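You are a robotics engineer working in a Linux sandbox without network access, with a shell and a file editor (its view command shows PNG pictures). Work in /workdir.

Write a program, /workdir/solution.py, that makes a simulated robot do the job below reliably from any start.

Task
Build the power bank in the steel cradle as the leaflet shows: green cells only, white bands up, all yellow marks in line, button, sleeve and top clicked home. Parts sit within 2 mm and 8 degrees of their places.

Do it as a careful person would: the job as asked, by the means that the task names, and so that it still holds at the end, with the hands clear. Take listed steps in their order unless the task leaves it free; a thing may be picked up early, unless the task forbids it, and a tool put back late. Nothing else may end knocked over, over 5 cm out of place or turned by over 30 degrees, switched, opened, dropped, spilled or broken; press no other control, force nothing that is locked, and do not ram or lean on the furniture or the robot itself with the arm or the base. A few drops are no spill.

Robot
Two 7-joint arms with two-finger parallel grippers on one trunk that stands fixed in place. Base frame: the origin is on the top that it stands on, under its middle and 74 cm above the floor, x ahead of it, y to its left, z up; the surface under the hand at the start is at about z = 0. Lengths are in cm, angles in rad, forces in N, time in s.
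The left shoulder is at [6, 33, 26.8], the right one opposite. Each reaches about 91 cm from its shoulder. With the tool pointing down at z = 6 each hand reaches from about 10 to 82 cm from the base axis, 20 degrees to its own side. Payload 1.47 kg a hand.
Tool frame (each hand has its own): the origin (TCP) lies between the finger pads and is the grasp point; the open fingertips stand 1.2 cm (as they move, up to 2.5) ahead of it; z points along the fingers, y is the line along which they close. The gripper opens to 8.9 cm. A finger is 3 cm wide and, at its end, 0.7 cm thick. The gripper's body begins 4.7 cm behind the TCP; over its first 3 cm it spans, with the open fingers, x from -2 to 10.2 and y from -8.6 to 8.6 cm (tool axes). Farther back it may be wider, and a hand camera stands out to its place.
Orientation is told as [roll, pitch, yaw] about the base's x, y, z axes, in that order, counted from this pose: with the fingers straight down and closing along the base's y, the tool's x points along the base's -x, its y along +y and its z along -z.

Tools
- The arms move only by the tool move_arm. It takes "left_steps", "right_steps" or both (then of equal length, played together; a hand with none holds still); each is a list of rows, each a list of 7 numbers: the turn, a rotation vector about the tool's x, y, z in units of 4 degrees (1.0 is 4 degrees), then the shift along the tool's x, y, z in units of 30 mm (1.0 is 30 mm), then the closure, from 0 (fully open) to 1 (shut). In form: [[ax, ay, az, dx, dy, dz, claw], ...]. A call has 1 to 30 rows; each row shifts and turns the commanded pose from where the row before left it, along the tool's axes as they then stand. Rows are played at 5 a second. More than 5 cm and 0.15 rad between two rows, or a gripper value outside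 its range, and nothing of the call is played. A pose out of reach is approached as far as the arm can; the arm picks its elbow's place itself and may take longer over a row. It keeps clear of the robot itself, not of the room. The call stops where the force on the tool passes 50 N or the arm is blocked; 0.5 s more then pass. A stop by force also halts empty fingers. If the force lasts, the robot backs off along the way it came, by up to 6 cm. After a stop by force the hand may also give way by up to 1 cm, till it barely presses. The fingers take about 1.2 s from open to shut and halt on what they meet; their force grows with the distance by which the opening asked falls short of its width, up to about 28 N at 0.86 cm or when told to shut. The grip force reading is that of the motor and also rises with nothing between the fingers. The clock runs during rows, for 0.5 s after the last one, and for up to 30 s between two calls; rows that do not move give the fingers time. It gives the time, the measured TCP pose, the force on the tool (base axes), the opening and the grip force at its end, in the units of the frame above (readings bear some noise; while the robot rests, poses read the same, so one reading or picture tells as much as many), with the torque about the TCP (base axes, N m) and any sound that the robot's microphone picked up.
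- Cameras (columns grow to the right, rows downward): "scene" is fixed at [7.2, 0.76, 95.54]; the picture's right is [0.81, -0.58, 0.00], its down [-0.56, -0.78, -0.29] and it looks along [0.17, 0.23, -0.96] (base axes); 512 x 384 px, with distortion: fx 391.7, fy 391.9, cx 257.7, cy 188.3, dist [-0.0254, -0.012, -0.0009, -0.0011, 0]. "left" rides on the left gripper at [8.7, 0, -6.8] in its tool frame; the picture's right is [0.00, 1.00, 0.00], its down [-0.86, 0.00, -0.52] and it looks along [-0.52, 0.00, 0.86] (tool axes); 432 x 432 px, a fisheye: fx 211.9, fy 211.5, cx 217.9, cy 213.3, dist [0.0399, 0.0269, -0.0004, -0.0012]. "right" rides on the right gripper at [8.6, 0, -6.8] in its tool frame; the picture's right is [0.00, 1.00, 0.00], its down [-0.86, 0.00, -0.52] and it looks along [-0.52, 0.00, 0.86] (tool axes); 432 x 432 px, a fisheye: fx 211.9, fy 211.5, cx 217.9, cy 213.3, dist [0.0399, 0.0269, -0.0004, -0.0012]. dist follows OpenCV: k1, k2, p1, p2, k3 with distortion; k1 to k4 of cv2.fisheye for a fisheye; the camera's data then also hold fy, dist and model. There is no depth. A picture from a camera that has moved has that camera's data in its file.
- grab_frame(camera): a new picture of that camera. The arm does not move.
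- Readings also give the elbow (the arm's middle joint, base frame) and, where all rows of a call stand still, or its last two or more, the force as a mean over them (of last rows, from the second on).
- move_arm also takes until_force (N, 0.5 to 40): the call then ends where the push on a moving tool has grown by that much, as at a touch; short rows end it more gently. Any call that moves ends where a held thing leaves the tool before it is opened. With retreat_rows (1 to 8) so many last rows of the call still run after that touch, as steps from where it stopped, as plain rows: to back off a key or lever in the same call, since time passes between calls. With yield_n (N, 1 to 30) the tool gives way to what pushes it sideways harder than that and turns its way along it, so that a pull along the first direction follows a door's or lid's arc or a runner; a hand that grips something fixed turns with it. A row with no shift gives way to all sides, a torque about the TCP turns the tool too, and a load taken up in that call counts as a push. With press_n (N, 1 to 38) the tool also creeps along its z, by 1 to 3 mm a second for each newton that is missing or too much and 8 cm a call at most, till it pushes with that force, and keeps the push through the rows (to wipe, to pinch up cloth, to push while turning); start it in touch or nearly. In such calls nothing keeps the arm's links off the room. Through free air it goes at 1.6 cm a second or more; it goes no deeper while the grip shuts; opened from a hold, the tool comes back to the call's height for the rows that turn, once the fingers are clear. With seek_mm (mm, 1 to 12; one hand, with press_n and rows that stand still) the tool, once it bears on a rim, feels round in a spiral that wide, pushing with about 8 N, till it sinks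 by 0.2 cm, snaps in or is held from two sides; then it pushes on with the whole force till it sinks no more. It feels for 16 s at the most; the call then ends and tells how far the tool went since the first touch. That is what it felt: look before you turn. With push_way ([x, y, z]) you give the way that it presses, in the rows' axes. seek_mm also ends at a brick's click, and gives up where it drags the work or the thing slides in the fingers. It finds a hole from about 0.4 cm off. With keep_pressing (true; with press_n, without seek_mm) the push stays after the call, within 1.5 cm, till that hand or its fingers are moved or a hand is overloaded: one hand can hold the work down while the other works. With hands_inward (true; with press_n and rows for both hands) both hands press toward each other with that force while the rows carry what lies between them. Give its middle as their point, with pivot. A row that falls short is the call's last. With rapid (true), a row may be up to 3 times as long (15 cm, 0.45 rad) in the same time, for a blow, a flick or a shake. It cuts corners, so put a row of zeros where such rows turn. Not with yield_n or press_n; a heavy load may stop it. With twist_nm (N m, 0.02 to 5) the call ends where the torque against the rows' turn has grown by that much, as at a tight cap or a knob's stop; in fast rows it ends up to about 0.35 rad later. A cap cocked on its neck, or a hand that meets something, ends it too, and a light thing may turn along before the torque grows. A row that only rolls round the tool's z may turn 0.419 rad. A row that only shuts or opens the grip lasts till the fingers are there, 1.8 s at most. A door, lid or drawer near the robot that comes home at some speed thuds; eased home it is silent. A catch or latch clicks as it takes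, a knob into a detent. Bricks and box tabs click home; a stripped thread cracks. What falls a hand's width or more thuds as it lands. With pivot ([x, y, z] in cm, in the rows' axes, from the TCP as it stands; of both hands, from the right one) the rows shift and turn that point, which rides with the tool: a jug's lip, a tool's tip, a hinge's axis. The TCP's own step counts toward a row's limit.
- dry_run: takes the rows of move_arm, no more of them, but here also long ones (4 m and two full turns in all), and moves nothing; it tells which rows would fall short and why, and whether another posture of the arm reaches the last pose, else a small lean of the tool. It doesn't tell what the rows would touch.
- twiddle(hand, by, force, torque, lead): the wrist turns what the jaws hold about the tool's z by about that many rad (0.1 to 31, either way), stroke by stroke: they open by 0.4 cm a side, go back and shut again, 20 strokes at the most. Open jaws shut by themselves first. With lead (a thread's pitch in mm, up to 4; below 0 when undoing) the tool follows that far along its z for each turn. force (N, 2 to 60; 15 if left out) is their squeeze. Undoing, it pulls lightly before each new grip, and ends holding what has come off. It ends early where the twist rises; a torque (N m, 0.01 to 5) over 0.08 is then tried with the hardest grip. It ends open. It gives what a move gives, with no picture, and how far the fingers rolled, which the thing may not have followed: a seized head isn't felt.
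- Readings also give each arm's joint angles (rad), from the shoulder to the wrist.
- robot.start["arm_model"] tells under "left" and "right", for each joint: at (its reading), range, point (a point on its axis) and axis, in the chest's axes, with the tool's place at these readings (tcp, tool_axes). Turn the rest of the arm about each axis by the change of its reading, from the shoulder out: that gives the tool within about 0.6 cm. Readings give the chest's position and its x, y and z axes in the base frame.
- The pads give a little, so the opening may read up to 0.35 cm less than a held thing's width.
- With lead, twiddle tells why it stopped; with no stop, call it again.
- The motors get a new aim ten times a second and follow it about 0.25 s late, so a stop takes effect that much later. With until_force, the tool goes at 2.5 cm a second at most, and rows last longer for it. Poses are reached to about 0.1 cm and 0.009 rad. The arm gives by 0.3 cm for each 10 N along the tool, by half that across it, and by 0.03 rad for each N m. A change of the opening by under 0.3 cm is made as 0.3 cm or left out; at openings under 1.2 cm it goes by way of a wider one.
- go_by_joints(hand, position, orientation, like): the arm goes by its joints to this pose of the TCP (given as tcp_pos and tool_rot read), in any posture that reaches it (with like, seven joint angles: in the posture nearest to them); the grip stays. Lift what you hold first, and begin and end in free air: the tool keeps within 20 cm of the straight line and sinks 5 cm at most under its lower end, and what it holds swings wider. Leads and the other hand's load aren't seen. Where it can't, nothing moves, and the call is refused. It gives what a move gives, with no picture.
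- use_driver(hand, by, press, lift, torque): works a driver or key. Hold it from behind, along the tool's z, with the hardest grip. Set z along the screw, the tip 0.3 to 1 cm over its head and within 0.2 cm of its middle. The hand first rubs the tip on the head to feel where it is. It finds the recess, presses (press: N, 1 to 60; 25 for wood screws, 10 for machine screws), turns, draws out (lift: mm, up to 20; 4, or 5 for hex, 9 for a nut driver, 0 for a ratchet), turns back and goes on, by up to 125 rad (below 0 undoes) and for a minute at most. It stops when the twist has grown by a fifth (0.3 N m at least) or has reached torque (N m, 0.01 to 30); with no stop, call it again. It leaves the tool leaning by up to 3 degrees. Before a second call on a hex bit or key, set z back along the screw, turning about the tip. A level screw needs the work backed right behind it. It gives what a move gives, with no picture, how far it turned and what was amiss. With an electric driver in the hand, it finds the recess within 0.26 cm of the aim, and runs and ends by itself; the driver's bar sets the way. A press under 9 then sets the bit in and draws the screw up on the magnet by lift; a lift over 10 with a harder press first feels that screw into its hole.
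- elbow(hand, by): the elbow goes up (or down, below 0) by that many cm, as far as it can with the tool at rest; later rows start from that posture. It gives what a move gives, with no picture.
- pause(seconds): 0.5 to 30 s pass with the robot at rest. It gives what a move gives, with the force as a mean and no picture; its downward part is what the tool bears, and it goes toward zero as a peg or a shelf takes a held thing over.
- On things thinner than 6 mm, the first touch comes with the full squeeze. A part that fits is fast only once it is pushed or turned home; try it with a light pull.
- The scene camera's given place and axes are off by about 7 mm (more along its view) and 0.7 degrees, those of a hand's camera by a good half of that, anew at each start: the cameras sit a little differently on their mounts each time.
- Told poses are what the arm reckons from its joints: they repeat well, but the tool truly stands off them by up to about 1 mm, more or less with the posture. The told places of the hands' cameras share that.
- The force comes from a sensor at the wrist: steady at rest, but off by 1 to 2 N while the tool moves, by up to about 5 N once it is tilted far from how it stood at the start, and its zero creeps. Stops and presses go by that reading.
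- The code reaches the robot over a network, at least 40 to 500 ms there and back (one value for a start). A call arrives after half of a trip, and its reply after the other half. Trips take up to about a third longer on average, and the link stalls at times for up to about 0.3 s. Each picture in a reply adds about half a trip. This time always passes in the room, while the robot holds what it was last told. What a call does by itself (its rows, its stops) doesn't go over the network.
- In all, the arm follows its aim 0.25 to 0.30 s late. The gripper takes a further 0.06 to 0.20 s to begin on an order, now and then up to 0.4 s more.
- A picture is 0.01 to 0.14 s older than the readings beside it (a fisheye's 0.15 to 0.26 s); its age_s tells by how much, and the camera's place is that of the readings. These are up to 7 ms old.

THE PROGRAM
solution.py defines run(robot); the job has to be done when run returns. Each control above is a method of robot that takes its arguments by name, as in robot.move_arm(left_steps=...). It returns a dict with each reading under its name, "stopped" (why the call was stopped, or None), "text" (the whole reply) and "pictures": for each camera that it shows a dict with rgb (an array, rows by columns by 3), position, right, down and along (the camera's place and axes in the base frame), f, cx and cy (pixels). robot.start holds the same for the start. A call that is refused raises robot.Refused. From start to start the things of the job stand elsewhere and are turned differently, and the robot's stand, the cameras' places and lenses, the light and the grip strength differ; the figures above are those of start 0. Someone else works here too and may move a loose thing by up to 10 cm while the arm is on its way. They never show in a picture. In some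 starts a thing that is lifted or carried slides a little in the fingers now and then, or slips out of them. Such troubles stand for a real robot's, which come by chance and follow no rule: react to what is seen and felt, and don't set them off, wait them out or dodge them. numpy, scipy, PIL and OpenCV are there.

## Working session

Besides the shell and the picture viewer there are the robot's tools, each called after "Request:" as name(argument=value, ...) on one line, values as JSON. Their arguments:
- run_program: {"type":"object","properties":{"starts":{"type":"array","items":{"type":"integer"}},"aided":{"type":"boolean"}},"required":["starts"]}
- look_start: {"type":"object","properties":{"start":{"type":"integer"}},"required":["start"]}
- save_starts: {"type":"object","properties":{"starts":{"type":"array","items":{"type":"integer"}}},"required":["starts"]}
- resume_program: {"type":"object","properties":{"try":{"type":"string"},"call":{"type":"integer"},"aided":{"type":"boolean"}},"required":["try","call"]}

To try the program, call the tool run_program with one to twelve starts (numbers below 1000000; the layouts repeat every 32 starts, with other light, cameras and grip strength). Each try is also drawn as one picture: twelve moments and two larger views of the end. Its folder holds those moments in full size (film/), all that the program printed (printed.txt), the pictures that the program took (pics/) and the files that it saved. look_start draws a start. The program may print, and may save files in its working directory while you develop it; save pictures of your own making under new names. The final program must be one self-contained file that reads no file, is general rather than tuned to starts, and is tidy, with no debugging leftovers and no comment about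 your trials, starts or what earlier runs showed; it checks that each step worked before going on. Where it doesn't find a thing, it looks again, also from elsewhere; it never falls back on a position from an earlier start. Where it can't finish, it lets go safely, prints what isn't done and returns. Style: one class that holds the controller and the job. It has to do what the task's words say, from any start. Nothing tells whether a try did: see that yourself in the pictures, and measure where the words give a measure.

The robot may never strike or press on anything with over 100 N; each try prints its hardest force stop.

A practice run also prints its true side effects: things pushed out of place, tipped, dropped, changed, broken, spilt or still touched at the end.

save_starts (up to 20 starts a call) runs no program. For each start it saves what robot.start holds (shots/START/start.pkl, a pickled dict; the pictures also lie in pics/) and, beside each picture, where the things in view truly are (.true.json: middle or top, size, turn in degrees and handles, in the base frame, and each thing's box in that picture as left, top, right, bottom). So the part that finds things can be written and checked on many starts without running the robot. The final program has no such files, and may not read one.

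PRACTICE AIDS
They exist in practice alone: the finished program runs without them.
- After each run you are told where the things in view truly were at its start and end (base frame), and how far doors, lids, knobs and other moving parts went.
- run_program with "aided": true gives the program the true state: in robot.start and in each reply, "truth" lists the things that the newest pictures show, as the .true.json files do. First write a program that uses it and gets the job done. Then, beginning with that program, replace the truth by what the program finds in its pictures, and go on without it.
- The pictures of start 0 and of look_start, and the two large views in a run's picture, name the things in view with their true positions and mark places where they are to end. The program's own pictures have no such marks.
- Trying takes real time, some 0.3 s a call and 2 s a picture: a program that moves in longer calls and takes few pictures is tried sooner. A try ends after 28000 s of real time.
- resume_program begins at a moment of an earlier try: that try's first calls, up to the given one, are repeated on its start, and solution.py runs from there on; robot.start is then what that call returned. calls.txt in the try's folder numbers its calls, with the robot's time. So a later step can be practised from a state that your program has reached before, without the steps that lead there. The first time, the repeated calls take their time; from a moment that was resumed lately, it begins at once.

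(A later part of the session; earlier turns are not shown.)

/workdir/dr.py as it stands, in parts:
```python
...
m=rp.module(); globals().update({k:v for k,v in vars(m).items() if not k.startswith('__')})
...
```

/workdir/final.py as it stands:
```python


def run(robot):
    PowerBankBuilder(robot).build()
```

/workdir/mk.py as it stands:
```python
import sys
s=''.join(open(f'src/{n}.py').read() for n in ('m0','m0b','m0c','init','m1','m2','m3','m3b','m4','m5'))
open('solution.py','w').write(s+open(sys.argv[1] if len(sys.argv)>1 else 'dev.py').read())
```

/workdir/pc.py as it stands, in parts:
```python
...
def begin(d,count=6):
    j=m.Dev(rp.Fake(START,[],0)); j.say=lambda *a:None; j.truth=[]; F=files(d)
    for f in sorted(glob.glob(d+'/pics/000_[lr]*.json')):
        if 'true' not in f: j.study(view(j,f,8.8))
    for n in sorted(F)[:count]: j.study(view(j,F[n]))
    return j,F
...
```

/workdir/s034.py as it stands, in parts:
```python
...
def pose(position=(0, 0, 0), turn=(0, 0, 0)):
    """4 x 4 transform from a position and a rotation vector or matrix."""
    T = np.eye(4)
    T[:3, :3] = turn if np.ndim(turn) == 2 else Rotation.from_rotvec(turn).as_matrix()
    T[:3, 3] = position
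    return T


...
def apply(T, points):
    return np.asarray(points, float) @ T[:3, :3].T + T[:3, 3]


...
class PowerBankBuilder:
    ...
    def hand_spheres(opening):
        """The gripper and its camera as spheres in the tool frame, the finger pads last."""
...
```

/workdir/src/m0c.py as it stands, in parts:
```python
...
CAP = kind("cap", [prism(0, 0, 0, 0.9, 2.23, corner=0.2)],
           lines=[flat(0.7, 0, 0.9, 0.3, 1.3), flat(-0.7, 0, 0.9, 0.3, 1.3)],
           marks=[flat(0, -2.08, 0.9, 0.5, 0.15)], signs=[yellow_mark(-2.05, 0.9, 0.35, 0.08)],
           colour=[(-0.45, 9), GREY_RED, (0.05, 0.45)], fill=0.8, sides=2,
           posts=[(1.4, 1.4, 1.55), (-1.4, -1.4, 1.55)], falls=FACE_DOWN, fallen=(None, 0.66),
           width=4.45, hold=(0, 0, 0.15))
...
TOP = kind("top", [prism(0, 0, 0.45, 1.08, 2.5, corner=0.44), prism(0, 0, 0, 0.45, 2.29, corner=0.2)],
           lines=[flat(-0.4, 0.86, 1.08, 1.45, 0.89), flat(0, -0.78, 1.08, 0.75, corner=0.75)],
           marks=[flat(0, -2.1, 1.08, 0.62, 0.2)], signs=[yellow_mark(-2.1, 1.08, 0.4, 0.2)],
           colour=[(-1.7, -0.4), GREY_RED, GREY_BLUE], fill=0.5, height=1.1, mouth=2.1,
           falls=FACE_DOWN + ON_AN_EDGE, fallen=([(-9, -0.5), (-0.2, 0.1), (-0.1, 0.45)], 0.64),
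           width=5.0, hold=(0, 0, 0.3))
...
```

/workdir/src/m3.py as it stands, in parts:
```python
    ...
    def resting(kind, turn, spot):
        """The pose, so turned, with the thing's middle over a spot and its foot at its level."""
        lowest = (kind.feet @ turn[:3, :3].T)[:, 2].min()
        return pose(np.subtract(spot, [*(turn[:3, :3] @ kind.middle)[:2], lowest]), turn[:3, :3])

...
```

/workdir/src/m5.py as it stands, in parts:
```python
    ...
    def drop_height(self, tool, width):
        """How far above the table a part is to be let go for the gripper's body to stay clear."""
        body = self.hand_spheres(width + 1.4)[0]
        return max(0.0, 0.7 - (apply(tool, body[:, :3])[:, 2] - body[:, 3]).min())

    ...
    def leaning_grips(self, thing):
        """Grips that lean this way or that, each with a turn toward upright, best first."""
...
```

```bash
cd /workdir && sed -n 1,360p src/m4.py
```

```text
    # ------------------------------------------------------------------ looking round

    def look(self):
        self.call("pause", seconds=0.5)
        picture = self.call("grab_frame", camera=self.hand)["pictures"][self.hand]
        view = self.last_view[self.hand] = self.view_of(picture, self.hand)
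        self.study(view)
        self.views = self.views[-19:] + [view]
        for old in self.views[-4:-3]:
            old.rgb, old.edges, old.shades = None, None, old.shades.astype(np.float16)
        return view

    def go(self, plan):
        self.travel(plan.posture, self.surroundings(self.opening(), load=self.load_of(self.held)))

    def plan_way(self, way, world, posture=None):
        """The best posture for a way of the tool: near the given one and not far from the usual."""
        posture = self.joints() if posture is None else posture
        usual = np.r_[self.arms[self.hand].usual[:6], posture[6]]
        return self.posture_along(way, world, (posture + usual) / 2)

    def look_for(self, points, weights, normals=None, close=False):
        """Looks from the new place that shows the most of these points; tells whether there is one."""
        gaps = np.linalg.norm(points[:, None] - points, axis=2)
        centre = points[(np.exp(-0.5 * (gaps / 12) ** 2) @ weights).argmax()]
        sight = Record(**vars(self.last_view[self.hand]))
        gripper, others = np.vstack(self.hand_spheres(self.opening())), self.others(self.held)
        gripper = gripper[np.linalg.norm(gripper[:, :3] - self.lens[self.hand][:3, 3], axis=1) > 6]
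        options = []
        shifts, heights = (np.arange(-12, 13, 4), (11,)) if close else (np.arange(-16, 17, 8), (15, 21))
        for x, y, yaw, z in itertools.product(shifts, shifts, np.arange(8) * np.pi / 4, heights):
            tool = flat_pose(centre[0] + x, centre[1] + y, yaw, z) @ pose(turn=TOOL_DOWN)
            sight.told = tool @ self.lens[self.hand]
            sight.robot = np.c_[apply(tool, gripper[:, :3]), gripper[:, 3]]
            worth = weights * self.clearness(sight, points, others)
            towards = sight.told[:3, 3] - points
            if close:
                worth *= np.linalg.norm(towards, axis=1) < 20
            if normals is not None:
                facing = (towards * normals).sum(1) / np.linalg.norm(towards, axis=1)
                worth *= np.clip(2.5 * facing - 0.5, 0, 1)
            been = np.array([np.linalg.norm((view.told - sight.told)[:3, 3]) for view in self.views[-8:]])
            options.append((worth.sum() * np.prod(1 - 0.8 * np.exp(-0.5 * (been / 5) ** 2)), tool))
        self.unseen[np.linalg.norm(self.patches[:, :2] - centre[:2], axis=1) < 9] *= 0.7
        world, plans = self.surroundings(self.opening()), []
        for worth, tool in sorted(options, key=lambda option: -option[0]):
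            if worth <= 0 or len(plans) > 14 or plans and worth < 0.5 * plans[0].worth:
                break
            plan = self.plan_way([tool], world)
            if plan and plan.room > 0.8:
                plan.worth = worth
                plans.append(plan)
        if not plans:
            return False
        self.go(max(plans, key=lambda plan: plan.worth / (2.5 + plan.cost)))
        self.look()
        return True

    def find_cradle(self):
        """Looks for the cradle from where the hands are, turning the wrists if need be."""
        for hand in self.arms:
            self.last_view[hand] = self.view_of(self.robot.start["pictures"][hand], hand)
            self.lens[hand] = inverse(self.tool(hand)) @ self.last_view[hand].told
            self.study(self.last_view[hand])
        starts = {hand: self.tool(hand) for hand in self.arms}
        for lean, hand, turn in itertools.product((0, 0.3), self.arms, (-1.3, 1.3, -2.6, 2.6, 0)):
            if self.stack:
                break
            self.hand = hand
            tool = starts[hand] @ pose(turn=(0, 0, turn)) @ pose(turn=(0, lean, 0))
            plan = self.posture_along([tool], self.surroundings(FULL_OPENING), self.joints())
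            if plan and plan.room > 0 and np.abs(plan.posture - self.joints())[:6].max() < 0.7:
                self.go(plan)
                self.look()
        if not self.stack:
            raise Setback("the cradle is nowhere to be seen")

    def lacking(self):
        """The kinds of which fewer parts are known for sure than the power bank needs."""
        sure = [*self.stack, *(thing for thing in self.loose if len(thing.sightings) > 1)]
        return [kind for kind in PARTS if sum(thing.kind is kind for thing in sure) < kind.count]

    def find(self, kind):
        """Looks round till all parts are known, and which way round one of this kind is; gives that
        one, or None."""
        def appeal(part):
            return (2 * part.perched + (part.pose[2, 2] > 0.9)
                    + 0.3 * np.mean([seen.quality for seen in part.sightings])
                    - 0.005 * np.linalg.norm(self.middle(part) - self.tool()[:3, 3]))

        for attempt in range(40):
            doubtful = [self.middle(t) + t.kind.height * UP for t in self.loose if len(t.sightings) < 2]
            choice = [t for t in self.loose if t.kind is kind and len(t.sightings) > 1]
            if self.lacking() and (doubtful or self.unseen.max() > 0.05) and (attempt < 8 or not choice):
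                worth = self.unseen > 0.1 * self.unseen.max()
                weights = np.r_[self.unseen[worth], np.full(len(doubtful), 3.0)]
                if self.look_for(np.vstack([self.patches[worth], *doubtful]), weights) or not choice:
                    continue
            if not choice:
                break
            thing = max(choice, key=appeal)
            if not thing.rivals or attempt > 30:
                return thing
            signs = [(apply(T, mark.spots), mark.normals @ T[:3, :3].T)
                     for T in (thing.pose, *thing.rivals) for mark in kind.signs]
            spots, normals = (np.vstack(values) for values in zip(*signs))
            if not self.look_for(spots, np.ones(len(spots)), normals):
                return thing
        return None

    def forget_doubtful(self, kind, place, radius):
        """Forgets the parts of a kind that have been seen only once, within a radius of a place."""
        self.loose = [t for t in self.loose if t.kind is not kind or len(t.sightings) > 1
                      or np.linalg.norm((self.middle(t) - place)[:2]) > radius]

    def seek(self, step, place):
        """Looks from three sides for a missing part that may lie askew or on something near a place."""
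        kind, seat = step.kind, self.seat_of(step)
        points = place + list(itertools.product((-3, 0, 3), (-3, 0, 3), (0, 1.5)))
        views = []
        for _ in range(3):
            self.forget_doubtful(kind, place, 2.5)
            if kind in self.lacking() and self.look_for(points, np.ones(len(points))):
                views.append(self.views[-1])
        if len(views) < 2 or kind not in self.lacking():
            return
        self.forget_doubtful(kind, place, np.inf)
        seats = [apply(self.seat_of(s), kind.middle) for s in self.steps_left() if s.kind is kind]
        spots = [[spot for spot in group if np.linalg.norm((spot - place)[:2]) < 9]
                 for group in (seats, self.colour_spots(views, kind))]
        found = filter(None, (self.match_askew(views, kind, spot, seat) for spot in spots[0] + spots[1][:2]))
        thing = max(found, key=lambda thing: thing.quality, default=None)
        if thing and thing.quality > 0.7:
            self.loose.append(thing)
            self.orient(thing)

    def examine(self, thing):
        """Settles by three close looks whether a stubby part stands or lies; from afar both look alike."""
        kind, place = thing.kind, self.middle(thing)
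        above = np.array([place + 0.7 * kind.height * UP])
        views = [self.views[-1] for _ in range(3)
                 if any(self.look_for(above, np.ones(1), close=close) for close in (True, False))]
        others = [t for t in self.others() if t.kind is not kind]
        poses = [self.resting(kind, flat_pose(0, 0, yaw) @ turn, place * (1, 1, 0))
                 for turn, span in kind.rests for yaw in np.arange(0, span or 0.1, np.pi / 16)]
        fits = [list(filter(None, (self.match(view, kind, [T], 0.5, others) for view in views)))
                for T in poses]
        scores = np.array([sum(found.quality for found in fit) / 3 for fit in fits])
        scores[0] -= 0.08
        if scores.max() > 0.55:
            thing, *_ = fit = fits[scores.argmax()]
            thing.sightings = [found.sightings[0] for found in fit]
            self.loose = [t for t in self.loose if t.kind is not kind] + [thing]
            self.adjust([self.stack[0], *self.loose, *self.landmarks])
            self.orient(thing)

    def locate(self, step):
        """A loose part for a step, wherever it has got to; one that is in the way comes first."""
        build = self.stack[0].pose[:3, 3] + self.stack_top() * UP
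        if self.shaken:
            self.seek(step, build)
        if len(self.misfits) > 1 and np.linalg.norm(self.misfits[-1] - self.misfits[-2]) < 1.5:
            self.seek(step, self.misfits.pop())  # seen there from afar, it does not fit from close by
        thing = self.find(step.kind)
        if not thing:
            for place in [build, *self.colour_spots(self.views, step.kind)[:2]]:
                self.seek(step, place)
            thing = self.find(step.kind)
        if thing and thing.kind is BUTTON and "button" in self.tumbled and not thing.perched:
            self.examine(thing)
            thing = self.find(BUTTON)
        if thing:
            return thing
        if self.strikes % 2:
            self.change_hands()
        self.tumbled.add(step.kind.name)
        self.unseen[:] = 1.0
        self.strikes += 1
        raise Setback(f"no {step.kind.name} is to be seen")

    def plan_rest(self):
        """A posture in which this arm waits, high up and out of the other one's way."""
        arm, world = self.arms[self.hand], self.surroundings(FULL_OPENING)
        tools = [flat_pose(*arm.foot[:2], bearing) @ flat_pose(30, 0, yaw, 48) @ pose(turn=TOOL_DOWN)
                 for bearing in np.arange(-0.5, 1.1, 0.5) * np.sign(arm.foot[1]) for yaw in (0, 1.6, -1.6)]
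        postures = np.vstack([self.postures_for(tool)[::2] for tool in tools])
        room = np.minimum(self.arm_room(postures, world), self.hand_room(self.tools_at(postures), world))

        def worth(posture):
            spheres = self.body_spheres(self.hand, posture)[np.count_nonzero(arm.link < 2):]
            low = spheres[spheres[:, 2] < 52]
            gaps = [(np.linalg.norm(low[:, :2] - spot, axis=1) - low[:, 3]).min()
                    for spot in (self.stack[0].pose[:2, 3], (18, 0.3 * arm.foot[1]))]
            return np.minimum(gaps, 18).sum() - 3 * np.linalg.norm((posture - arm.usual) * JOINT_WEIGHTS)
        return max(postures[room > 2], key=worth, default=self.joints())

    def change_hands(self):
        """Sends the working arm to its rest and goes on with the other one."""
        arm = self.arms[self.hand]
        self.go(Record(posture=arm.rest))
        self.hand = OTHER[self.hand]

    # ------------------------------------------------------------------ taking a part

    @staticmethod
    def load_of(thing):
        """A thing in the hand as spheres in the tool frame."""
        if thing is None:
            return None
        half = np.ptp(thing.kind.hull, axis=0) / 2
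        radius = min(half.min(), 1.3)
        spots = [np.linspace(radius - h, h - radius, int(np.ceil(h / radius))) for h in half]
        centres = thing.kind.hull.min(0) + half + list(itertools.product(*spots))
        return np.c_[apply(thing.in_hand, centres), np.full(len(centres), radius)]

    def raised(self, tool, height):
        """A pose of the tool so much higher: straight up, or slanting away from an arm's foot."""
        away = min((tool[:2, 3] - arm.foot[:2] for arm in self.arms.values()), key=np.linalg.norm)
        distance = np.linalg.norm(away)
        return pose((*away / distance * min(0.3 * height, 0.9) * (distance < 12), height)) @ tool

    def way_down(self, tool, height):
        """Poses on the way down to a pose of the tool."""
        return [self.raised(tool, h) for h in np.linspace(height, 0, int(height / 1.8) + 2)]

    def headroom(self, tool, opening, load=None):
        """How far the tool has to rise for hand and load to be above all loose parts."""
        spheres = np.vstack([*self.hand_spheres(opening), *([] if load is None else [load])])
        return CLEAR_HEIGHT + 0.3 - (apply(tool, spheres[:, :3])[:, 2] - spheres[:, 3]).min()

    def feel_down(self, goal, step=0.3):
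        """Goes toward a pose till the hand touches something; tells whether it got there."""
        for _ in range(4):
            before = self.tool()[:3, 3]
            stopped = self.line(goal, step, until_force=4.5)["stopped"]
            self.check_hold()
            if not stopped or np.linalg.norm(self.tool()[:3, 3] - goal[:3, 3]) < 0.1:
                return True
            if np.linalg.norm(self.tool()[:3, 3] - before) < 0.15:
                break
        return False

    def rise(self, least=0.0):
        """Lifts the hand straight up, till it and its load are above all loose parts."""
        height = max(least, self.headroom(self.tool(), self.opening(), self.load_of(self.held)))
        first, last = (self.raised(self.tool(), h) for h in (min(height, 3.0), height))
        for goal in [first] * bool(np.any(first[:2, 3] != self.tool()[:2, 3])) + [last] * 3:
            if self.tool()[2, 3] < goal[2, 3] - 0.3:
                self.line(goal, 1.5)
                self.check_hold()

    def by_the_build(self, thing):
        return np.linalg.norm((self.middle(thing) - self.stack[0].pose[:3, 3])[:2]) < 8

    def lift_for(self, thing):
        """How far a part has to be drawn straight up to come free of the build."""
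        lowest = apply(thing.pose, thing.kind.hull)[:, 2].min()
        return self.by_the_build(thing) * (lowest > 0.5) * max(0.0, self.stack_top() + 1.5 - lowest)

    def check_hold(self):
        """Raises a Setback if the fingers have closed further on the part that they held."""
        held = self.held
        if not held or self.opening() > held.width - 0.35:
            return
        self.call("pause", seconds=2.0)
        if self.opening() > 0.6 * held.width:
            held.width = self.opening()
            self.gauge_held(self.look(), 2.0)
            raise Setback(f"the {held.kind.name} slid in the fingers")
        held.pose, held.sightings, self.held = self.tool() @ held.in_hand, [], None
        self.tumbled.add(held.kind.name)
        self.shaken, self.sleeve_up = self.shaken or self.by_the_build(held), UP
        self.lose(held)
        self.set_fingers(6.0)
        raise Setback(f"the {held.kind.name} slipped out of the fingers")

    def refit(self, view, things, frame, spread, home=None, tether=0.15):
        """Corrects the poses of things to what this view shows; tells how well it shows them (0..1).

        With home, a point that the frame should be near, it also starts from beside them, so as
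        not to take one edge for the next; tether is what a cm from that point counts against a fit.
        """
        others, found = self.others(*things), []
        for x, y in itertools.product((0,) if home is None else (0, -0.22, 0.22), repeat=2):
            shift = flat_pose(x, y)
            guesses = [Record(kind=thing.kind, pose=shift @ thing.pose) for thing in things]
            seen = self.fit(view, guesses, shift @ frame, spread, others)
            if seen and seen.support > 0.3:
                move = seen.move @ shift
                away = 0 if home is None else np.linalg.norm((move @ frame)[:2, 3] - home[:2])
                found.append((seen.support - tether * away, seen.support, move))
        _, support, move = max(found, key=lambda entry: entry[0], default=(0, 0, np.eye(4)))
        for thing in things:
            thing.pose = move @ thing.pose
        return support

    def gauge_held(self, view, slide):
        """Measures how the part sits in the fingers; it may have slid down so far, and swung."""
        held, tool = self.held, self.tool()
        spread = [0.08, 0.08, 0.3, 0.005, 0.04, 0.01] if slide else [0.1, 0.06, 0.04, 0.003, 0.01, 0.01]
        held.pose = tool @ held.in_hand
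        frame = pose(apply(tool, (0, 0, tip_ahead(held.width) - 0.6)), tool[:3, :3])
        others, found = self.others(held), []
        for drop in np.arange(0, slide + 0.01, 0.3):
            guess = Record(kind=held.kind, pose=pose(-drop * UP) @ held.pose)
            seen = self.fit(view, [guess], frame, spread, others)
            if seen:
                found.append((seen.support - 0.1 * drop, seen.move @ guess.pose))
        support, fitted = max(found, key=lambda entry: entry[0], default=(0, None))
        if support > 0.3:
            held.in_hand = inverse(tool) @ fitted
        return support

    def approach(self, thing, grip, gape):
        """Brings the fingers to a loose part, checking on the way down that it still is there."""
        self.set_fingers(gape)
        self.go(grip.plan)
        planned = grip.goal
        top = apply(thing.pose, thing.kind.hull)[:, 2].max()
        over = top + 1.0 + self.headroom(planned, gape) - CLEAR_HEIGHT
        upright = thing.kind.round and abs(thing.pose[2, 2]) > 0.7
        rocking = [0.08, 0.02, 0.02] if thing.perched else [0.01, 0.002, 0.002]
        spread = [0.15, 0.15, *rocking, 1e-4 if upright else 0.03]
        for height in (over, 0.0, None):
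            view = self.look()
            known, frame = any(thing is t for t in self.loose), pose(self.middle(thing))
            seen = known and not thing.misses and self.refit(view, [thing], frame, spread, frame[:3, 3])
            if not seen:
                self.misfits.append(frame[:3, 3])
            if known and not seen:
                self.lose(thing, 4.0)
            goal = thing.pose @ grip.tool
            if (not seen or np.linalg.norm(goal[:3, 3] - planned[:3, 3]) > 0.8
                    or np.linalg.norm(turn_between(goal, planned)) > 0.25):
                raise Setback(f"the {thing.kind.name} is not where it was")
            if height is None:
                self.line(goal)
            elif not self.feel_down(self.raised(goal, height), 0.6 if height else 0.3):
                raise Setback(f"the fingers met something beside the {thing.kind.name}")
            elif not gape:
                break
        if gape and np.linalg.norm(self.tool()[:3, 3] - goal[:3, 3]) > 0.35:
            self.arms[self.hand].shunned.append(self.joints())
            raise Setback(f"the hand fell short of the {thing.kind.name}")
        return goal

    def take(self, thing, grip):
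        """Picks a loose part up and measures how it sits in the fingers."""
        gape = grip.width + 1.4
        goal = self.approach(thing, grip, gape)
        self.set_fingers(0)
        if abs(self.opening() - grip.width) > 0.3:
            self.set_fingers(gape)
            self.lose(thing)
            raise Setback(f"the fingers did not close on the {thing.kind.name} as they should")
        error = inverse(self.tool()) @ goal
        error = pose(error[:3, 3] * (1, 0, 1), turn_between(np.eye(4), error) * (0, 1, 0))
        self.loose = [t for t in self.loose if t is not thing]
        self.landmarks.append(thing)
```

```bash
cd /workdir && sed -n 360,700p src/m4.py
```

```text
        self.landmarks.append(thing)
        self.held = Record(kind=thing.kind, in_hand=error @ inverse(grip.tool) @ grip.spin,
                           width=grip.width, stand=grip.stand, tries=0 if thing.perched else grip.tries)
        self.failed_grips.pop()
        self.gauge_held(self.look(), 0)
        if self.lift_for(thing):
            self.line(pose(self.lift_for(thing) * UP) @ self.tool(), 0.3)
        self.rise()

    # ------------------------------------------------------------------ building

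    def steps_left(self):
        return [step for step in STEPS if all(step.seat is not thing.seat for thing in self.stack)]

    def seat_of(self, step):
        """Where a step's part belongs, going by the part that guides it in."""
        guide = next(thing for thing in self.stack if thing.kind is step.on)
        place = inverse(self.stack[0].pose) @ guide.pose @ inverse(guide.seat)
        yaw = (yaw_of(place) + np.pi / 4) % (np.pi / 2) - np.pi / 4
        middle = apply(place, guide.seat[:3, 3] + guide.kind.middle)
        return self.stack[0].pose @ flat_pose(*middle[:2], yaw) @ step.seat

    def tool_at(self, step, turn, foot, in_hand):
        """The tool's pose that holds the part over its seat, its foot at this height."""
        return self.seat_of(step) @ flat_pose(0, 0, turn, foot - step.seat[2, 3]) @ inverse(in_hand)

    def stack_top(self):
        """The height of the build so far; the cap's posts stand out above its plate."""
        return max(t.pose[2, 3] + (1.6 if t.kind is CAP else t.kind.height) for t in self.stack)

    def plan_seating(self, step, held, posture):
        """The cheapest way, from a posture, of bringing a part so held down onto its seat."""
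        world = self.surroundings(held.width + 0.8, ignore=self.stack)
        hover, plans = max(self.stack_top() + 1.5, CLEAR_HEIGHT + 0.5), []
        for turn in step.turns:
            tool = self.tool_at(step, turn, step.let_go, held.in_hand)
            plan = self.plan_way(self.way_down(tool, hover - step.let_go), world, posture)
            if plan:
                plan.turn, plan.hover = turn, hover
                plans.append(plan)
        return min(plans, key=lambda plan: plan.cost, default=None)

    def plan_grip(self, thing, tool, width, pull=None):
        """A grip, given in the thing's frame, with the posture to begin it from; None if blocked."""
        goal, gape = thing.pose @ tool, width and width + 1.4
        way = self.way_down(goal, max(4.0, self.headroom(goal, gape), self.lift_for(thing)))
        pads = self.hand_spheres(width)[1]
        if (apply(goal, pads[:, :3])[:, 2] - pads[:, 3]).min() < -0.2:
            return None
        if pull is not None:
            way += [pose(share * pull) @ goal for share in (0.35, 0.7, 1)]
            way += self.way_down(way[-1], self.headroom(goal, gape))[-2::-1]
        plan = self.plan_way(way, self.surroundings(gape, ignore=[thing]))
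        doubt = sum(np.exp(-np.sum(np.square([*(T[:3, 3] - goal[:3, 3]) / 2, *turn_between(T, goal) / 0.4])))
                    for T in self.failed_grips)
        return plan and Record(hand=self.hand, tool=tool, goal=goal, width=width, pull=pull, plan=plan,
                               room=plan.room, cost=plan.cost + 6 * doubt,
                               spin=np.eye(4), stand=np.eye(4), tries=0)

    def building_grip(self, thing, step):
        """The best grip from above by which a standing part can be both taken and seated."""
        kind, grips = thing.kind, []
        if thing.pose[2, 2] < 0.8:
            return None
        x, y, tips = kind.hold
        yaws = range(0, 360, 30) if kind.round else (90, 270) if kind is BOARD else range(0, 360, 90)
        for beside in (1.0, -1.0) if kind is BUTTON else (0.0,):  # the button sits close to the sockets
            down = pose((-beside, 0, tips + tip_ahead(kind.width)), TOOL_DOWN)
            tools = [flat_pose(x, y, yaw) @ down for yaw in np.radians(yaws)]
            found = filter(None, (self.plan_grip(thing, tool, kind.width) for tool in tools))
            for grip in sorted(found, key=lambda grip: grip.cost)[:2 if kind.round else 4]:
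                if kind.round:
                    grip.spin = flat_pose(0, 0, yaw_of(grip.tool) + np.pi * (beside >= 0))
                held = Record(width=kind.width, in_hand=inverse(grip.tool) @ grip.spin)
                seating = self.plan_seating(step, held, grip.plan.posture)
                if seating:
                    grip.room, grip.tries = min(grip.room, seating.room), 2
                    grip.worth = 3.5 - grip.cost / 4 - seating.cost / 4 - 1.5 * max(0, 1 - grip.room)
                    grips.append(grip)
        return max(grips, key=lambda grip: grip.worth, default=None)

    def with_either_hand(self, planner, *arguments):
        """The grips that a planner finds for the working hand and, short of room, for the other."""
        working, grips = self.hand, []
        for self.hand in (working, OTHER[working]):
            grip = planner(*arguments)
            if grip:
                grip.worth += 0.3 * (self.hand == working)
                grips.append(grip)
                easy = grip.room > 0.8 and grip.cost < 9 and abs(grip.plan.posture[4]) < 1.5
                if easy and grip.stand[2, 2] > 0.3:
                    break
        self.hand = working
        return grips

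    def add_to_build(self, step, turn):
        seat = self.seat_of(step) @ flat_pose(0, 0, turn)
        self.stack.append(Record(kind=step.kind, pose=seat, seat=step.seat, step=step, sightings=[]))
        self.unchecked = True

    def fallen_in(self, thing):
        """Counts a part to the build if it has fallen into a seat that centres it; tells whether."""
        kind = thing.kind
        for step in (step for step in self.steps_left() if step.kind is kind and self.strikes < 2):
            off = inverse(self.seat_of(step)) @ thing.pose
            turn = min(step.turns, key=lambda turn: abs(wrap(turn - yaw_of(off))))
            if ((kind is CELL or step.fingertips or kind.name in self.clicked)
                    and off[2, 2] > 0.99 and thing.pose[2, 3] < step.let_go + 0.3
                    and np.linalg.norm(apply(off, kind.middle)[:2]) < 0.3
                    and (kind.round or abs(wrap(turn - yaw_of(off))) < 0.1)):
                self.loose = [t for t in self.loose if t is not thing]
                self.add_to_build(step, turn)
                self.shaken = False
                return True
        return False

    def check_build(self):
        """Strikes from the build what a falling part has knocked off it; tells whether all is there."""
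        self.shaken, count = False, len(self.stack)
        while self.stack[-1].kind in (CAP, BOARD, BUTTON) and not self.sees_seated():
            self.tumbled.add(self.stack[-1].kind.name)
            self.lose(self.stack.pop())
        if len(self.stack) < count:
            raise Setback("parts have been knocked off the build")

    def fetch(self, step):
        """Finds a step's part and takes it up, to seat it or else to set it down in a better way."""
        thing = self.locate(step)
        if self.fallen_in(thing):
            return
        if self.shaken and not thing.perched:
            return self.check_build()
        grips = self.with_either_hand(self.building_grip, thing, step)
        if not any(grip.room > 0.3 and grip.cost < 12 for grip in grips):
            grips += self.with_either_hand(self.turning_grip, thing)
        if not any(grip.room > 0.3 and grip.cost < 12 for grip in grips):
            grips += self.with_either_hand(self.pulling_grip, thing)
        if not grips:
            self.lose(thing, 4.0)
            raise Setback(f"neither hand can get at the {thing.kind.name}")
        grip = max(grips, key=lambda grip: grip.worth)
        if grip.hand != self.hand:
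            self.change_hands()
        for _ in range(4 - self.views_taken[self.hand]):
            self.look_for(np.array([self.middle(t) + t.kind.height * UP for t in self.loose + self.stack]),
                          np.array([1.0 + 3 * (t is thing) for t in self.loose + self.stack]))
        self.failed_grips.append(grip.goal)
        if grip.pull is None:
            self.take(thing, grip)
        else:
            self.pull(thing, grip)

    def gauge_stack(self, view, step):
        """Measures the part that guides this step's part in, together with what it stands on."""
        guide = next(thing for thing in self.stack if thing.kind is step.on)
        frame, home = pose(self.middle(guide)), (self.stack[0].pose @ guide.seat)[:3, 3]
        self.refit(view, self.stack[1:] or self.stack, frame, [0.1, 0.1, 0.02, 0.002, 0.002, 0.02], home, 0.9)
        if len(self.stack) > 2:
            self.refit(view, [guide], frame, [0.03, 0.03, 0.01, 0.002, 0.002, 0.01])

    def foot_height(self):
        return (self.tool() @ self.held.in_hand)[2, 3]

    def press(self, force, **options):
        """Pushes down, giving way sideways."""
        self.play(self.still(8), press_n=force, **options or {"yield_n": 1.5})

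    def ease(self):
        self.play(self.still(6), press_n=1.5, yield_n=1)

    def click_home(self):
        """Pushes harder and harder till the part has clicked; tells whether it has."""
        for force in (9, 15, 21, 27, 34):
            if self.step.kind.name not in self.clicked:
                self.press(force)
        self.ease()
        return self.step.kind.name in self.clicked

    def lower_in(self, step, turn):
        """Lowers the held part into its place; tells whether it went in."""
        def tool_at(foot):
            return self.tool_at(step, turn, foot, self.held.in_hand)

        self.line(tool_at(self.foot_height()))
        drop = step.kind is CELL
        self.feel_down(tool_at(step.let_go - (0 if drop else 0.7)), 0.15)
        for options in ({}, {"seek_mm": 3}):
            if self.foot_height() > step.let_go + 0.25:
                self.press(8, **options)
                self.ease()
                self.check_hold()
        return self.foot_height() < step.let_go + 0.3

    def install(self, step):
        """Brings the held part to its place, lets it go there and checks it."""
        plan = self.plan_seating(step, self.held, self.joints())
        if plan is None:
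            raise Setback(f"the {step.kind.name} cannot be brought to its place as it is held")
        self.go(plan)
        for foot in (plan.hover, step.rim + 0.5):
            self.line(self.tool_at(step, plan.turn, self.foot_height(), self.held.in_hand))
            self.feel_down(self.tool_at(step, plan.turn, foot, self.held.in_hand))
            view = self.look()
            self.check_hold()
            self.gauge_held(view, 0.9)
            self.gauge_stack(view, step)
        if not self.lower_in(step, plan.turn) and step.kind.name not in self.clicked:
            self.shaken = True
            self.rise(plan.hover - self.foot_height())
            raise Setback(f"the {step.kind.name} did not go in")
        if step.click and not step.fingertips and not self.click_home():
            self.rise(plan.hover - self.foot_height())
            raise Setback(f"the {step.kind.name} did not click")
        self.set_fingers(self.held.width + 0.8)
        self.held, self.shaken = None, False
        self.add_to_build(step, plan.turn)
        self.rise(4.0)

    def push_home(self, step):
        """Pushes the topmost part home with both fingertips on its rim."""
        self.set_fingers(step.fingertips)
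        height = step.kind.height + tip_ahead(step.fingertips)
        rims = [self.stack[-1].pose @ flat_pose(0, 0, k * np.pi / 2, height) @ pose(turn=TOOL_DOWN)
                for k in range(4)]
        rim = min(rims, key=lambda rim: np.linalg.norm(turn_between(rim, self.tool())))
        if np.abs((rim - self.tool())[:2] / (0.1, 0.1, 0.1, 1.0)).max() > 1:
            world = self.surroundings(step.fingertips, ignore=self.stack)
            plans = [(self.plan_way(self.way_down(rim, 4.0), world), rim) for rim in rims]
            plan, rim = min(plans, key=lambda entry: entry[0].cost if entry[0] else np.inf)
            if not plan:
                self.change_hands()
                raise Setback(f"this hand cannot push the {step.kind.name} home")
            self.go(plan)
        self.line(pose(1.5 * UP) @ rim)
        self.feel_down(pose(-0.5 * UP) @ rim, 0.15)
        self.click_home()
        self.rise(4.0)

    def shows_seated(self, view):
        """Whether a view shows the topmost part in its place."""
        thing = self.stack[-1]
        self.gauge_stack(view, thing.step)
        spread = [0.1, 0.1, 0.02, 0.002, 0.002, 1e-4 if thing.kind.round else 0.03]
        support = self.refit(view, [thing], pose(self.middle(thing)), spread)
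        return support > 0.6 * thing.kind.clear and self.filled(view, thing, self.others(thing))[1] > 0.4

    def sees_seated(self):
        """Whether the topmost part is seen in its place, from one of two new sides."""
        top = apply(self.stack[-1].pose, [(0, 0, self.stack[-1].kind.height + 0.1)])
        return any(self.look_for(top, np.ones(1)) and self.shows_seated(self.views[-1]) for _ in range(2))

    def finish(self, step):
        """Pushes the topmost part home if need be, and checks that it is in place."""
        name = step.kind.name
        if step.fingertips and name not in self.clicked:
            self.push_home(step)
        self.set_fingers(7.0)
        seen = self.shows_seated(self.look()) or self.sees_seated()
        self.unchecked = False
        if name in self.clicked if step.fingertips else seen:
            return
        if step.kind is SLEEVE and name in self.tumbled:  # upside down it looks the same, but has no catch
            self.sleeve_up = -UP
        self.strikes, self.shaken = self.strikes + bool(step.fingertips), True
        self.tumbled.add(name)
        self.lose(self.stack.pop())
        raise Setback(f"the {name} is not home")

    def carry_out(self):
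        """Adds a part to the build, going about it anew after each setback."""
        done, self.failed_grips, self.misfits, self.strikes = len(self.stack), [], [], 0
        for arm in self.arms.values():
            arm.shunned = []
        for _ in range(50):
            step = self.step = self.stack[-1].step if self.unchecked else self.steps_left()[0]
            try:
                self.check_hold()
                self.rise()
                if self.unchecked:
                    self.finish(step)
                elif not self.held:
                    self.fetch(step)
                elif self.held.tries:
                    self.held.tries -= 1
                    self.install(step)
                else:
                    self.put_down(step)
            except (Setback, self.robot.Refused) as setback:
                print(f"Setback: {setback}.")
            if len(self.stack) > done and not self.unchecked:
                return
            if self.strikes > 3:
                break
        raise Setback(f"the {self.step.kind.name} could not be put in")

    def get_ready(self):
        """Finds the cradle and sends the arm that is farther from it to its rest."""
        self.find_cradle()
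        cradle = self.stack[0].pose[:3, 3]
        self.hand = max(self.arms, key=lambda hand: np.linalg.norm(self.arms[hand].foot - cradle))
        self.arms[self.hand].rest = self.plan_rest()
        self.change_hands()
        self.arms[self.hand].rest = self.plan_rest()

    def withdraw(self):
        """Sets down whatever is still held and takes the hand away from the bench."""
        mishaps = suppress(Setback, self.robot.Refused)
        with mishaps:
            if self.held:
                self.put_down(self.step)
        with mishaps:
            if self.held:
                self.feel_down(pose(-self.tool()[2, 3] * UP) @ self.tool())
                self.set_fingers(self.held.width + 1.4)
                self.held = None
        with mishaps:
            self.rise()
            if self.arms[self.hand].rest is not None:
                self.change_hands()

    def build(self):
        """Does the whole job, or as much of it as it can, and tells what is left."""
        try:
            self.get_ready()
            while self.steps_left():
                self.carry_out()
            print("The power bank is built.")
        except (Setback, self.robot.Refused) as setback:
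            left = [self.step] * self.unchecked + self.steps_left()
            print(f"Gave up: {setback}. Not done: {', '.join(step.kind.name for step in left)}.")
        finally:
            self.withdraw()
```

```bash
cd /workdir && grep -n "LEANS" src/*.py | head -3; ls runs | tail -5; ls runs/036*; cat t14.py | head -40; grep -n "cap\|SAB" runs/036*/*6005*/printed.txt | cut -c1-200 | head -60
```

```text
src/init.py:7:LEANS = np.radians([*range(-40, 71, 10), -35, 65])
src/m5.py:121:            for turn, lean, shift in itertools.product(self.righting_turns(thing, closing), LEANS, shifts):
034_start6009
035_start6003
035_start6011
036_start6005
036_start6009
runs/036_start6005:
calls.txt
dev.txt
dumps.pkl
film
film.png
log.pkl
pics
printed.txt
solution.py

runs/036_start6009:
calls.txt
dev.txt
dumps.pkl
film
film.png
log.pkl
pics
printed.txt
solution.py
from pc import *
d='runs/034_start6005'; j,F=begin(d,12); keep=[t for t in j.loose if t.kind in (BUTTON,SLEEVE,SHELL,CELL)]; j.loose=keep; j.tumbled={'cap'}; ims=[]
print([(t.kind.name,j.loc(j.middle(t)).round(0).tolist()) for t in keep])
for c,ns in (((10.92,3.81,1.2),(343,347,351,355,368,372,375)),((-11.68,-4.46,1.2),(419,426,429)),((-15.82,-2.08,1.2),(539,542,545,549))):
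    c=apply(j.stack[0].pose,c)
    for n in ns:
        v=view(j,F[n],6); j.read_colours(v); P=c+np.array(list(itertools.product((-1,0,1),(-1,0,1),[0]))); uv=j.project(v,c+np.array([[3,3,0],[-3,-3,0],[3,-3,0],[-3,3,0]]))
        a=rp.crop(v.rgb,uv,size=160,gamma=1,dots=False); b=rp.crop(np.dstack([j.coloured(v,CAP,-np.eye(3))*255]*3),uv,size=160,dots=False)
        ims.append(np.vstack([rp.label(a,str(n)),b])); print(n,np.median(j.sample(v.shades,j.project(v,P)),0),(j.likely_spots(v,CAP,CAP.rests[1][0])-c)[:,:2].round(1).tolist())
rp.sheet(ims,7)grep: runs/036*/*6005*/printed.txt: No such file or directory
```

```bash
cd /workdir && cut -c1-190 runs/036_start6005/dev.txt | grep -v "^look\|^ *view" | head -90; cat pc.py | head -30
```

```text
[2 t10 p0] HAND left
[2 t10 p0] SAB plan 2 /workdir/runs/036_start6005
[5 t16 p1] look_for 343 True [-2.83 -1.78 14.96] lack ['shell', 'cap', 'board'] n 10 cpu 5.5
[8 t25 p2] LOSE cell [ 9.44 -3.34  3.25] 3 cell err [ 0.1   0.15 -0.05] 0.0 tilt 0/0
[8 t25 p2] look_for 292 True [14.07  1.25 14.99] lack ['cell'] n 9 cpu 3.8
[12 t36 p3] look_for 266 True [-11.84  -6.91  15.01] lack ['cell'] n 10 cpu 5.2
[16 t46 p4] look_for 184 True [ 16.19 -14.78  15.01] lack [] n 10 cpu 3.5
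[16 t46 p4]   turning left cap err [ 0.17  0.21 -0.  ] -0.5 tilt 0/0 lean -40 -> 70 w 4.45 worth 5.2 room 4.0 q5 1.1 cpu 3.7
[16 t46 p4] == take left cap err [ 0.17  0.21 -0.  ] -0.5 tilt 0/0 [ 6.16 10.5   0.45] cost 1.4 room 4.0 tries 0
[31 t79 p8]   held s0.42 [-0.04  0.08 -0.01] [ 0.   -0.16 -0.07] cap err [0.89 0.2  0.03] -5.7 tilt 0/0
[32 t83 p8]   route 4 zmax 35 lean 84 cpu 7.3
[45 t116 p8] LOSE cap [-18.91  -1.97   1.82] 0 cap err [-24.63 -12.57   0.9 ] -29.3 tilt 110/0
[47 t118 p9]   put down [-15.96  -3.07  10.94] [(array([-15.95,  -3.53,   0.8 ]), 169)]
[47 t118 p9] SAB done cap 1.92
[47 t118 p9]   route 4 zmax 17 lean 83 cpu 0.2
[54 t132 p10] look_for 111 True [-7.89 14.11 15.01] lack [] n 10 cpu 4.5
[58 t142 p11] look_for 4 True [-1.82 -3.08 15.  ] lack [] n 10 cpu 3.2
[58 t142 p11]   turning left cap err [ 0.13 -0.01  0.3 ] 0.6 tilt 180/169 lean -40 -> 70 w 4.45 worth 5.4 room 3.5 q5 2.2 cpu 10.7
[58 t142 p11]   turning right cap err [ 0.13 -0.01  0.3 ] 0.6 tilt 180/169 lean -30 -> -30 w 4.45 worth -0.7 room 0.5 q5 -0.6 cpu 10.6
[58 t142 p11] == take left cap err [ 0.13 -0.01  0.3 ] 0.6 tilt 180/169 [-15.8   -3.55   1.1 ] cost 3.4 room 3.5 tries 0
[59 t166 p11]   route 4 zmax 18 lean 41 cpu 0.3
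[69 t183 p13] LOSE cell [27.86 -4.9   3.25] 8 cell err [ 0.19  0.07 -0.05] 0.0 tilt 0/0
[69 t183 p13] LOSE cap [-15.81  -3.55   1.1 ] 4 cap err [ 0.12 -0.05  0.3 ] 1.1 tilt 180/169
Setback: the cap is not where it was.
[70 t187 p13]   route 3 zmax 22 lean 47 cpu 0.0
[76 t196 p14] look_for 156 True [23.13 -4.79 14.95] lack ['cell', 'cap'] n 9 cpu 2.8
[80 t204 p15] look_for 111 True [-15.85  -4.91  15.01] lack ['cell', 'cap'] n 10 cpu 4.8
[84 t214 p16] look_for 112 True [ 3.11 -9.83 20.95] lack [] n 10 cpu 4.2
[84 t214 p16]   turning left cap err [ 0.2  -0.07  0.3 ] -1.4 tilt 180/169 lean 70 -> -40 w 4.45 worth 5.1 room 0.6 q5 -0.8 cpu 8.2
[84 t214 p16]   turning right cap err [ 0.2  -0.07  0.3 ] -1.4 tilt 180/169 lean 30 -> 30 w 4.45 worth -1.2 room 0.2 q5 -0.6 cpu 9.5
[84 t214 p16] == take left cap err [ 0.2  -0.07  0.3 ] -1.4 tilt 180/169 [-15.74  -3.54   1.1 ] cost 5.6 room 0.6 tries 0
[85 t235 p16]   route 4 zmax 32 lean 70 cpu 1.5
[105 t267 p20]   held s0.61 [-0.06  0.05  0.  ] [ 0.01  0.06 -0.09] cap err [0.16 0.04 0.24] 0.5 tilt 180/169
[106 t272 p20]   route 4 zmax 21 lean 73 cpu 0.5
[113 t289 p20]     move_arm  tcp [-5.04 10.67  2.98] foot 2.24 F [-0.4 -0.2  1.2] op 4.56 ['stopped in row 12 (left hand): touch']
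[114 t290 p20]     move_arm  tcp [-5.08 10.58  2.98] foot 2.24 F [-0.5  0.3  1.2] op 4.56 ['stopped in row 3 (left hand): touch']
[117 t295 p20] LOSE cap [-6.86 10.23  2.4 ] 0 cap err [ 9.08 13.79  1.6 ] -151.5 tilt 70/169
[119 t297 p21]   put down [-5.18 10.54 11.34] [(array([-10.26,   9.19,   0.8 ]), 169)]
[123 t309 p22] look_for 115 True [ 12.19 -12.81  15.  ] lack ['cap'] n 9 cpu 7.7
[123 t309 p22]   route 4 zmax 15 lean 37 cpu 4.1
[131 t335 p23] look_for 84 True [  9.24 -20.79  14.98] lack ['cap'] n 9 cpu 12.5
[131 t335 p23]   route 4 zmax 16 lean 36 cpu 2.5
[139 t352 p24] look_for 74 True [34.   11.35 15.  ] lack ['cap'] n 9 cpu 5.5
[139 t352 p24]   route 5 zmax 46 lean 31 cpu 7.4
[150 t380 p25] look_for 58 True [-19.68 -38.94  14.98] lack ['cap'] n 9 cpu 13.0
[150 t380 p25]   route 6 zmax 46 lean 18 cpu 7.3
[158 t401 p26] look_for 38 True [-9.91 -0.89 14.97] lack ['cap'] n 10 cpu 12.5
[162 t412 p27] look_for 28 True [-18.06  -6.89  15.01] lack [] n 10 cpu 3.0
[165 t419 p28] look_for 6 True [-11.44   2.84  20.98] lack [] n 10 cpu 3.1
[165 t419 p28]   turning left cap err [0.1  0.05 0.3 ] 0.5 tilt 180/169 lean 0 -> 0 w 4.45 worth 1.3 room 3.8 q5 0.1 cpu 6.1
[165 t419 p28]   turning NONE right cap err [0.1  0.05 0.3 ] 0.5 tilt 180/169 [-10.19   9.19   1.1 ] cpu 2.2
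[165 t419 p28] == take left cap err [0.1  0.05 0.3 ] 0.5 tilt 180/169 [-10.19   9.19   1.1 ] cost 1.0 room 3.8 tries 0
[179 t453 p32]   held s0.58 [-0.03  0.07  0.  ] [ 0.01 -0.09  0.03] cap err [0.22 0.12 0.3 ] 1.1 tilt 180/170
[183 t466 p32]     move_arm  tcp [-6.99 10.13  2.73] foot 1.57 F [-0.7  0.4  0.6] op 4.52 ['stopped in row 10 (left hand): touch']
[184 t468 p32]     move_arm  tcp [-7.   10.16  2.72] foot 1.56 F [-0.8  0.2  1. ] op 4.52 ['stopped in row 3 (left hand): touch']
[187 t473 p32] LOSE cap [-6.97 10.09  1.11] 0 cap err [3.48 0.75 0.31] -31.2 tilt 180/170
[189 t474 p33]   put down [-7.01 10.18 11.02] [(array([-7.14, 10.07,  0.8 ]), 169)]
[193 t481 p34] look_for 26 True [-15.09  -5.93  21.01] lack [] n 10 cpu 2.1
[193 t481 p34]   turning left cap err [0.16 0.03 0.3 ] 89.2 tilt 180/169 lean -40 -> 70 w 4.45 worth 5.9 room 3.7 q5 -0.7 cpu 8.4
[193 t481 p34] == take left cap err [0.16 0.03 0.3 ] 89.2 tilt 180/169 [-6.98 10.09  1.1 ] cost 1.5 room 3.7 tries 0
Setback: the cap is not where it was.
[208 t519 p38] look_for 27 True [-14.06  10.07  21.  ] lack [] n 10 cpu 2.7
[211 t525 p39] look_for 10 True [-15.77  -3.84  14.96] lack [] n 10 cpu 2.6
[215 t533 p40] LOSE cell [ 9.46 -3.36  3.25] 8 cell err [ 0.14  0.07 -0.05] 0.0 tilt 0/0
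[215 t533 p40] look_for 4 True [ 0.73 -3.8  14.97] lack ['cell'] n 9 cpu 2.5
[218 t539 p41] look_for 84 True [12.12 -4.77 15.03] lack ['cell'] n 10 cpu 2.9
[221 t545 p42] look_for 28 True [ 25.41 -11.36  15.  ] lack [] n 10 cpu 3.4
[221 t545 p42]   turning left cap err [-0.27  0.    0.3 ] 86.0 tilt 180/169 lean -40 -> 70 w 4.45 worth 5.9 room 4.0 q5 0.0 cpu 6.2
[221 t545 p42] == take left cap err [-0.27  0.    0.3 ] 86.0 tilt 180/169 [-7.44 10.13  1.1 ] cost 3.9 room 4.0 tries 0
[236 t581 p46]   held s0.24 [0. 0. 0.] [0. 0. 0.] cap err [0.12 0.03 0.3 ] 88.2 tilt 180/171
[237 t585 p46]   route 4 zmax 29 lean 70 cpu 3.5
[248 t611 p46]     move_arm  tcp [-19.68  -7.91   2.37] foot 2.00 F [-1.2 -0.8  3. ] op 4.52 ['stopped in row 11 (left hand): touch']
[249 t612 p46]     move_arm  tcp [-19.67  -7.97   2.35] foot 1.98 F [-0.7  0.   0.8] op 4.52 ['stopped in row 3 (left hand): touch']
[252 t618 p46] LOSE cap [-21.84  -7.93   2.13] 0 cap err [-14.59 -18.15   1.33] 87.5 tilt 70/171
[254 t619 p47]   put down [-19.69  -7.94  10.87] [(array([-25.43,  -7.8 ,   0.8 ]), 169)]
[254 t619 p47]   route 4 zmax 21 lean 70 cpu 0.2
[262 t634 p48] look_for 56 True [-5.75  0.15 15.03] lack [] n 10 cpu 3.2
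[262 t634 p48]   turning left cap err [0.09 0.1  0.3 ] 177.6 tilt 180/169 lean 65 -> -45 w 4.45 worth 5.3 room 1.1 q5 -0.9 cpu 5.4
[262 t634 p48] == take left cap err [0.09 0.1  0.3 ] 177.6 tilt 180/169 [-25.35  -7.7    1.1 ] cost 5.0 room 1.1 tries 0
[263 t643 p48]   route 3 zmax 15 lean 65 cpu 0.2
[274 t664 p50]     move_arm  tcp [-22.74  -7.63   2.63]  F [-0.5 -0.2  1.3] op 5.8 ['stopped in row 9 (left hand): touch']
[280 t670 p52]   held s0.41 [ 0.03 -0.02  0.01] [-0.01 -0.01  0.09] cap err [0.03 0.15 0.32] 178.9 tilt 180/170
[281 t674 p52]   route 4 zmax 22 lean 81 cpu 0.6
Traceback (most recent call last):
  File "solution.py", line 2156, in run
    try: j.build()
         ~~~~~~~^^
  File "solution.py", line 2207, in build
    try: self.carry_out()
         ~~~~~~~~~~~~~~^^
from dr import *
import json,time
START=pickle.load(open(sorted(glob.glob('cases/*'))[0],'rb'))['start']
def files(d): return {int(f.split('/')[-1].split('_')[0]):f for f in sorted(glob.glob(d+'/pics/*.json')) if 'scene' not in f and 'true' not in f and '000_' not in f}
def view(j,f,opening=7.0):
    p=json.load(open(f)); p['rgb']=cv2.imread(f[:-4]+'png')[...,::-1].copy(); hand='left' if 'left' in f else 'right'
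    R=np.array([p['right'],p['down'],p['along']]).T; Rt=Rotation.from_matrix(R@np.array([[0,1,0],[-.86,0,-.52],[-.52,0,.86]])).as_matrix()
    T=pose(np.array(p['position'])-Rt@[8.7,0,-6.8],Rt); g=np.vstack(j.hand_spheres(opening)); g[:,:3]=apply(T,g[:,:3])
    j.body_spheres=lambda h,posture=None:g; j.hand=hand; v=j.view_of(p,hand); v.tool=T; v.n=int(f.split('/')[-1].split('_')[0]); return v
def begin(d,count=6):
    j=m.Dev(rp.Fake(START,[],0)); j.say=lambda *a:None; j.truth=[]; F=files(d)
    for f in sorted(glob.glob(d+'/pics/000_[lr]*.json')):
        if 'true' not in f: j.study(view(j,f,8.8))
    for n in sorted(F)[:count]: j.study(view(j,F[n]))
    return j,F
def built(j,k):
    j.stack=j.stack[:1]
    for s in STEPS[:k]: j.add_to_build(s,0)
    j.loose=[]; j.step=STEPS[k]; j.landmarks=[]
```

```bash
cd /workdir && python3 mk.py && cat > t15.py <<'E'
from pc import *
d='runs/036_start6005'; j,F=begin(d,5)
for L in (m.LEANS,np.radians([*range(-40,71,10),-35,65,-45,-48,74])):
  m.LEANS=L
  for K in (CAP,TOP):
    t=m.Record(kind=K,pose=j.resting(K,pose(turn=(np.pi,0,0)),apply(j.stack[0].pose,(-10,5,0))*[1,1,0]))
    seen=set()
    for g in j.leaning_grips(t):
        T=t.pose@g.tool
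        k=(round(np.degrees(g.turn)),round(np.degrees(np.arcsin(T[2,0]))))
        if abs(g.turn)>0 and k not in seen:
            seen.add(k); pads=j.hand_spheres(g.width); body=pads[0]
            print(K.name,k,round(g.worth,2),'drop',round(j.drop_height(g.put,g.width),2),'pickroom',round((apply(T,body[:,:3])[:,2]-body[:,3]).min(),2))
  print()
E
python3 t15.py
```

```text
cap (110, -35) 7.75 drop 0.0 pickroom 1.51
cap (110, -40) 7.54 drop 0.0 pickroom 0.41
cap (-110, 70) 7.09 drop 0.29 pickroom 1.79
cap (-110, 65) 6.55 drop 0.23 pickroom 2.04
cap (-120, 70) 5.24 drop 1.2 pickroom 1.98
cap (-110, 60) 4.77 drop 1.07 pickroom 2.58
top (-110, 70) 6.52 drop 0.11 pickroom 1.63
top (110, -35) 5.86 drop 0.0 pickroom 1.44
top (-110, 65) 5.85 drop 0.03 pickroom 1.94
top (110, -40) 5.8 drop 0.0 pickroom 0.35
top (-120, 70) 4.68 drop 1.37 pickroom 1.69
top (-110, 60) 4.48 drop 1.28 pickroom 2.22

cap (120, -45) 7.93 drop 0.0 pickroom -0.71
cap (120, -48) 7.81 drop 0.0 pickroom -1.39
cap (110, -35) 7.75 drop 0.0 pickroom 1.51
cap (110, -40) 7.54 drop 0.0 pickroom 0.41
cap (-110, 74) 7.42 drop 0.0 pickroom 1.56
cap (110, -45) 7.34 drop 0.0 pickroom -0.71
cap (110, -48) 7.21 drop 0.0 pickroom -1.39
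cap (-110, 70) 7.09 drop 0.29 pickroom 1.79
cap (-120, 74) 6.76 drop 0.61 pickroom 1.56
cap (-110, 65) 6.55 drop 0.23 pickroom 2.04
cap (-120, 70) 5.24 drop 1.2 pickroom 1.98
cap (-110, 60) 4.77 drop 1.07 pickroom 2.58
top (-110, 74) 6.87 drop 0.0 pickroom 1.37
top (-110, 70) 6.52 drop 0.11 pickroom 1.63
top (120, -45) 6.34 drop 0.0 pickroom -0.77
top (120, -48) 6.31 drop 0.0 pickroom -1.44
top (-120, 74) 6.29 drop 0.52 pickroom 1.37
top (110, -35) 5.86 drop 0.0 pickroom 1.44
top (-110, 65) 5.85 drop 0.03 pickroom 1.94
top (110, -40) 5.8 drop 0.0 pickroom 0.35
top (110, -45) 5.74 drop 0.0 pickroom -0.77
top (110, -48) 5.72 drop 0.0 pickroom -1.44
top (-120, 70) 4.68 drop 1.37 pickroom 1.69
top (-110, 60) 4.48 drop 1.28 pickroom 2.22
```

```bash
cd /workdir && python3 mk.py final.py && awk 'length>110' solution.py | wc -l && wc -l solution.py && grep -n "^class \|^def run\|open(\|pickle\|truth\|import " solution.py && python3 -c "import solution" && python3 -m pyflakes solution.py 2>&1 | head; cp solution.py runs/037_sol.py; diff <(cat runs/031_sol.py) solution.py | grep -c '^[<>]'
```

```text
0
2082 solution.py
9:import itertools
10:from contextlib import suppress
11:from types import SimpleNamespace as Record
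13:import cv2
14:import numpy as np
15:from scipy.ndimage import gaussian_filter, maximum_filter
16:from scipy.spatial.transform import Rotation
91:class Setback(Exception):
266:class PowerBankBuilder:
2081:def run(robot):
python3.13: No module named pyflakes
131
```

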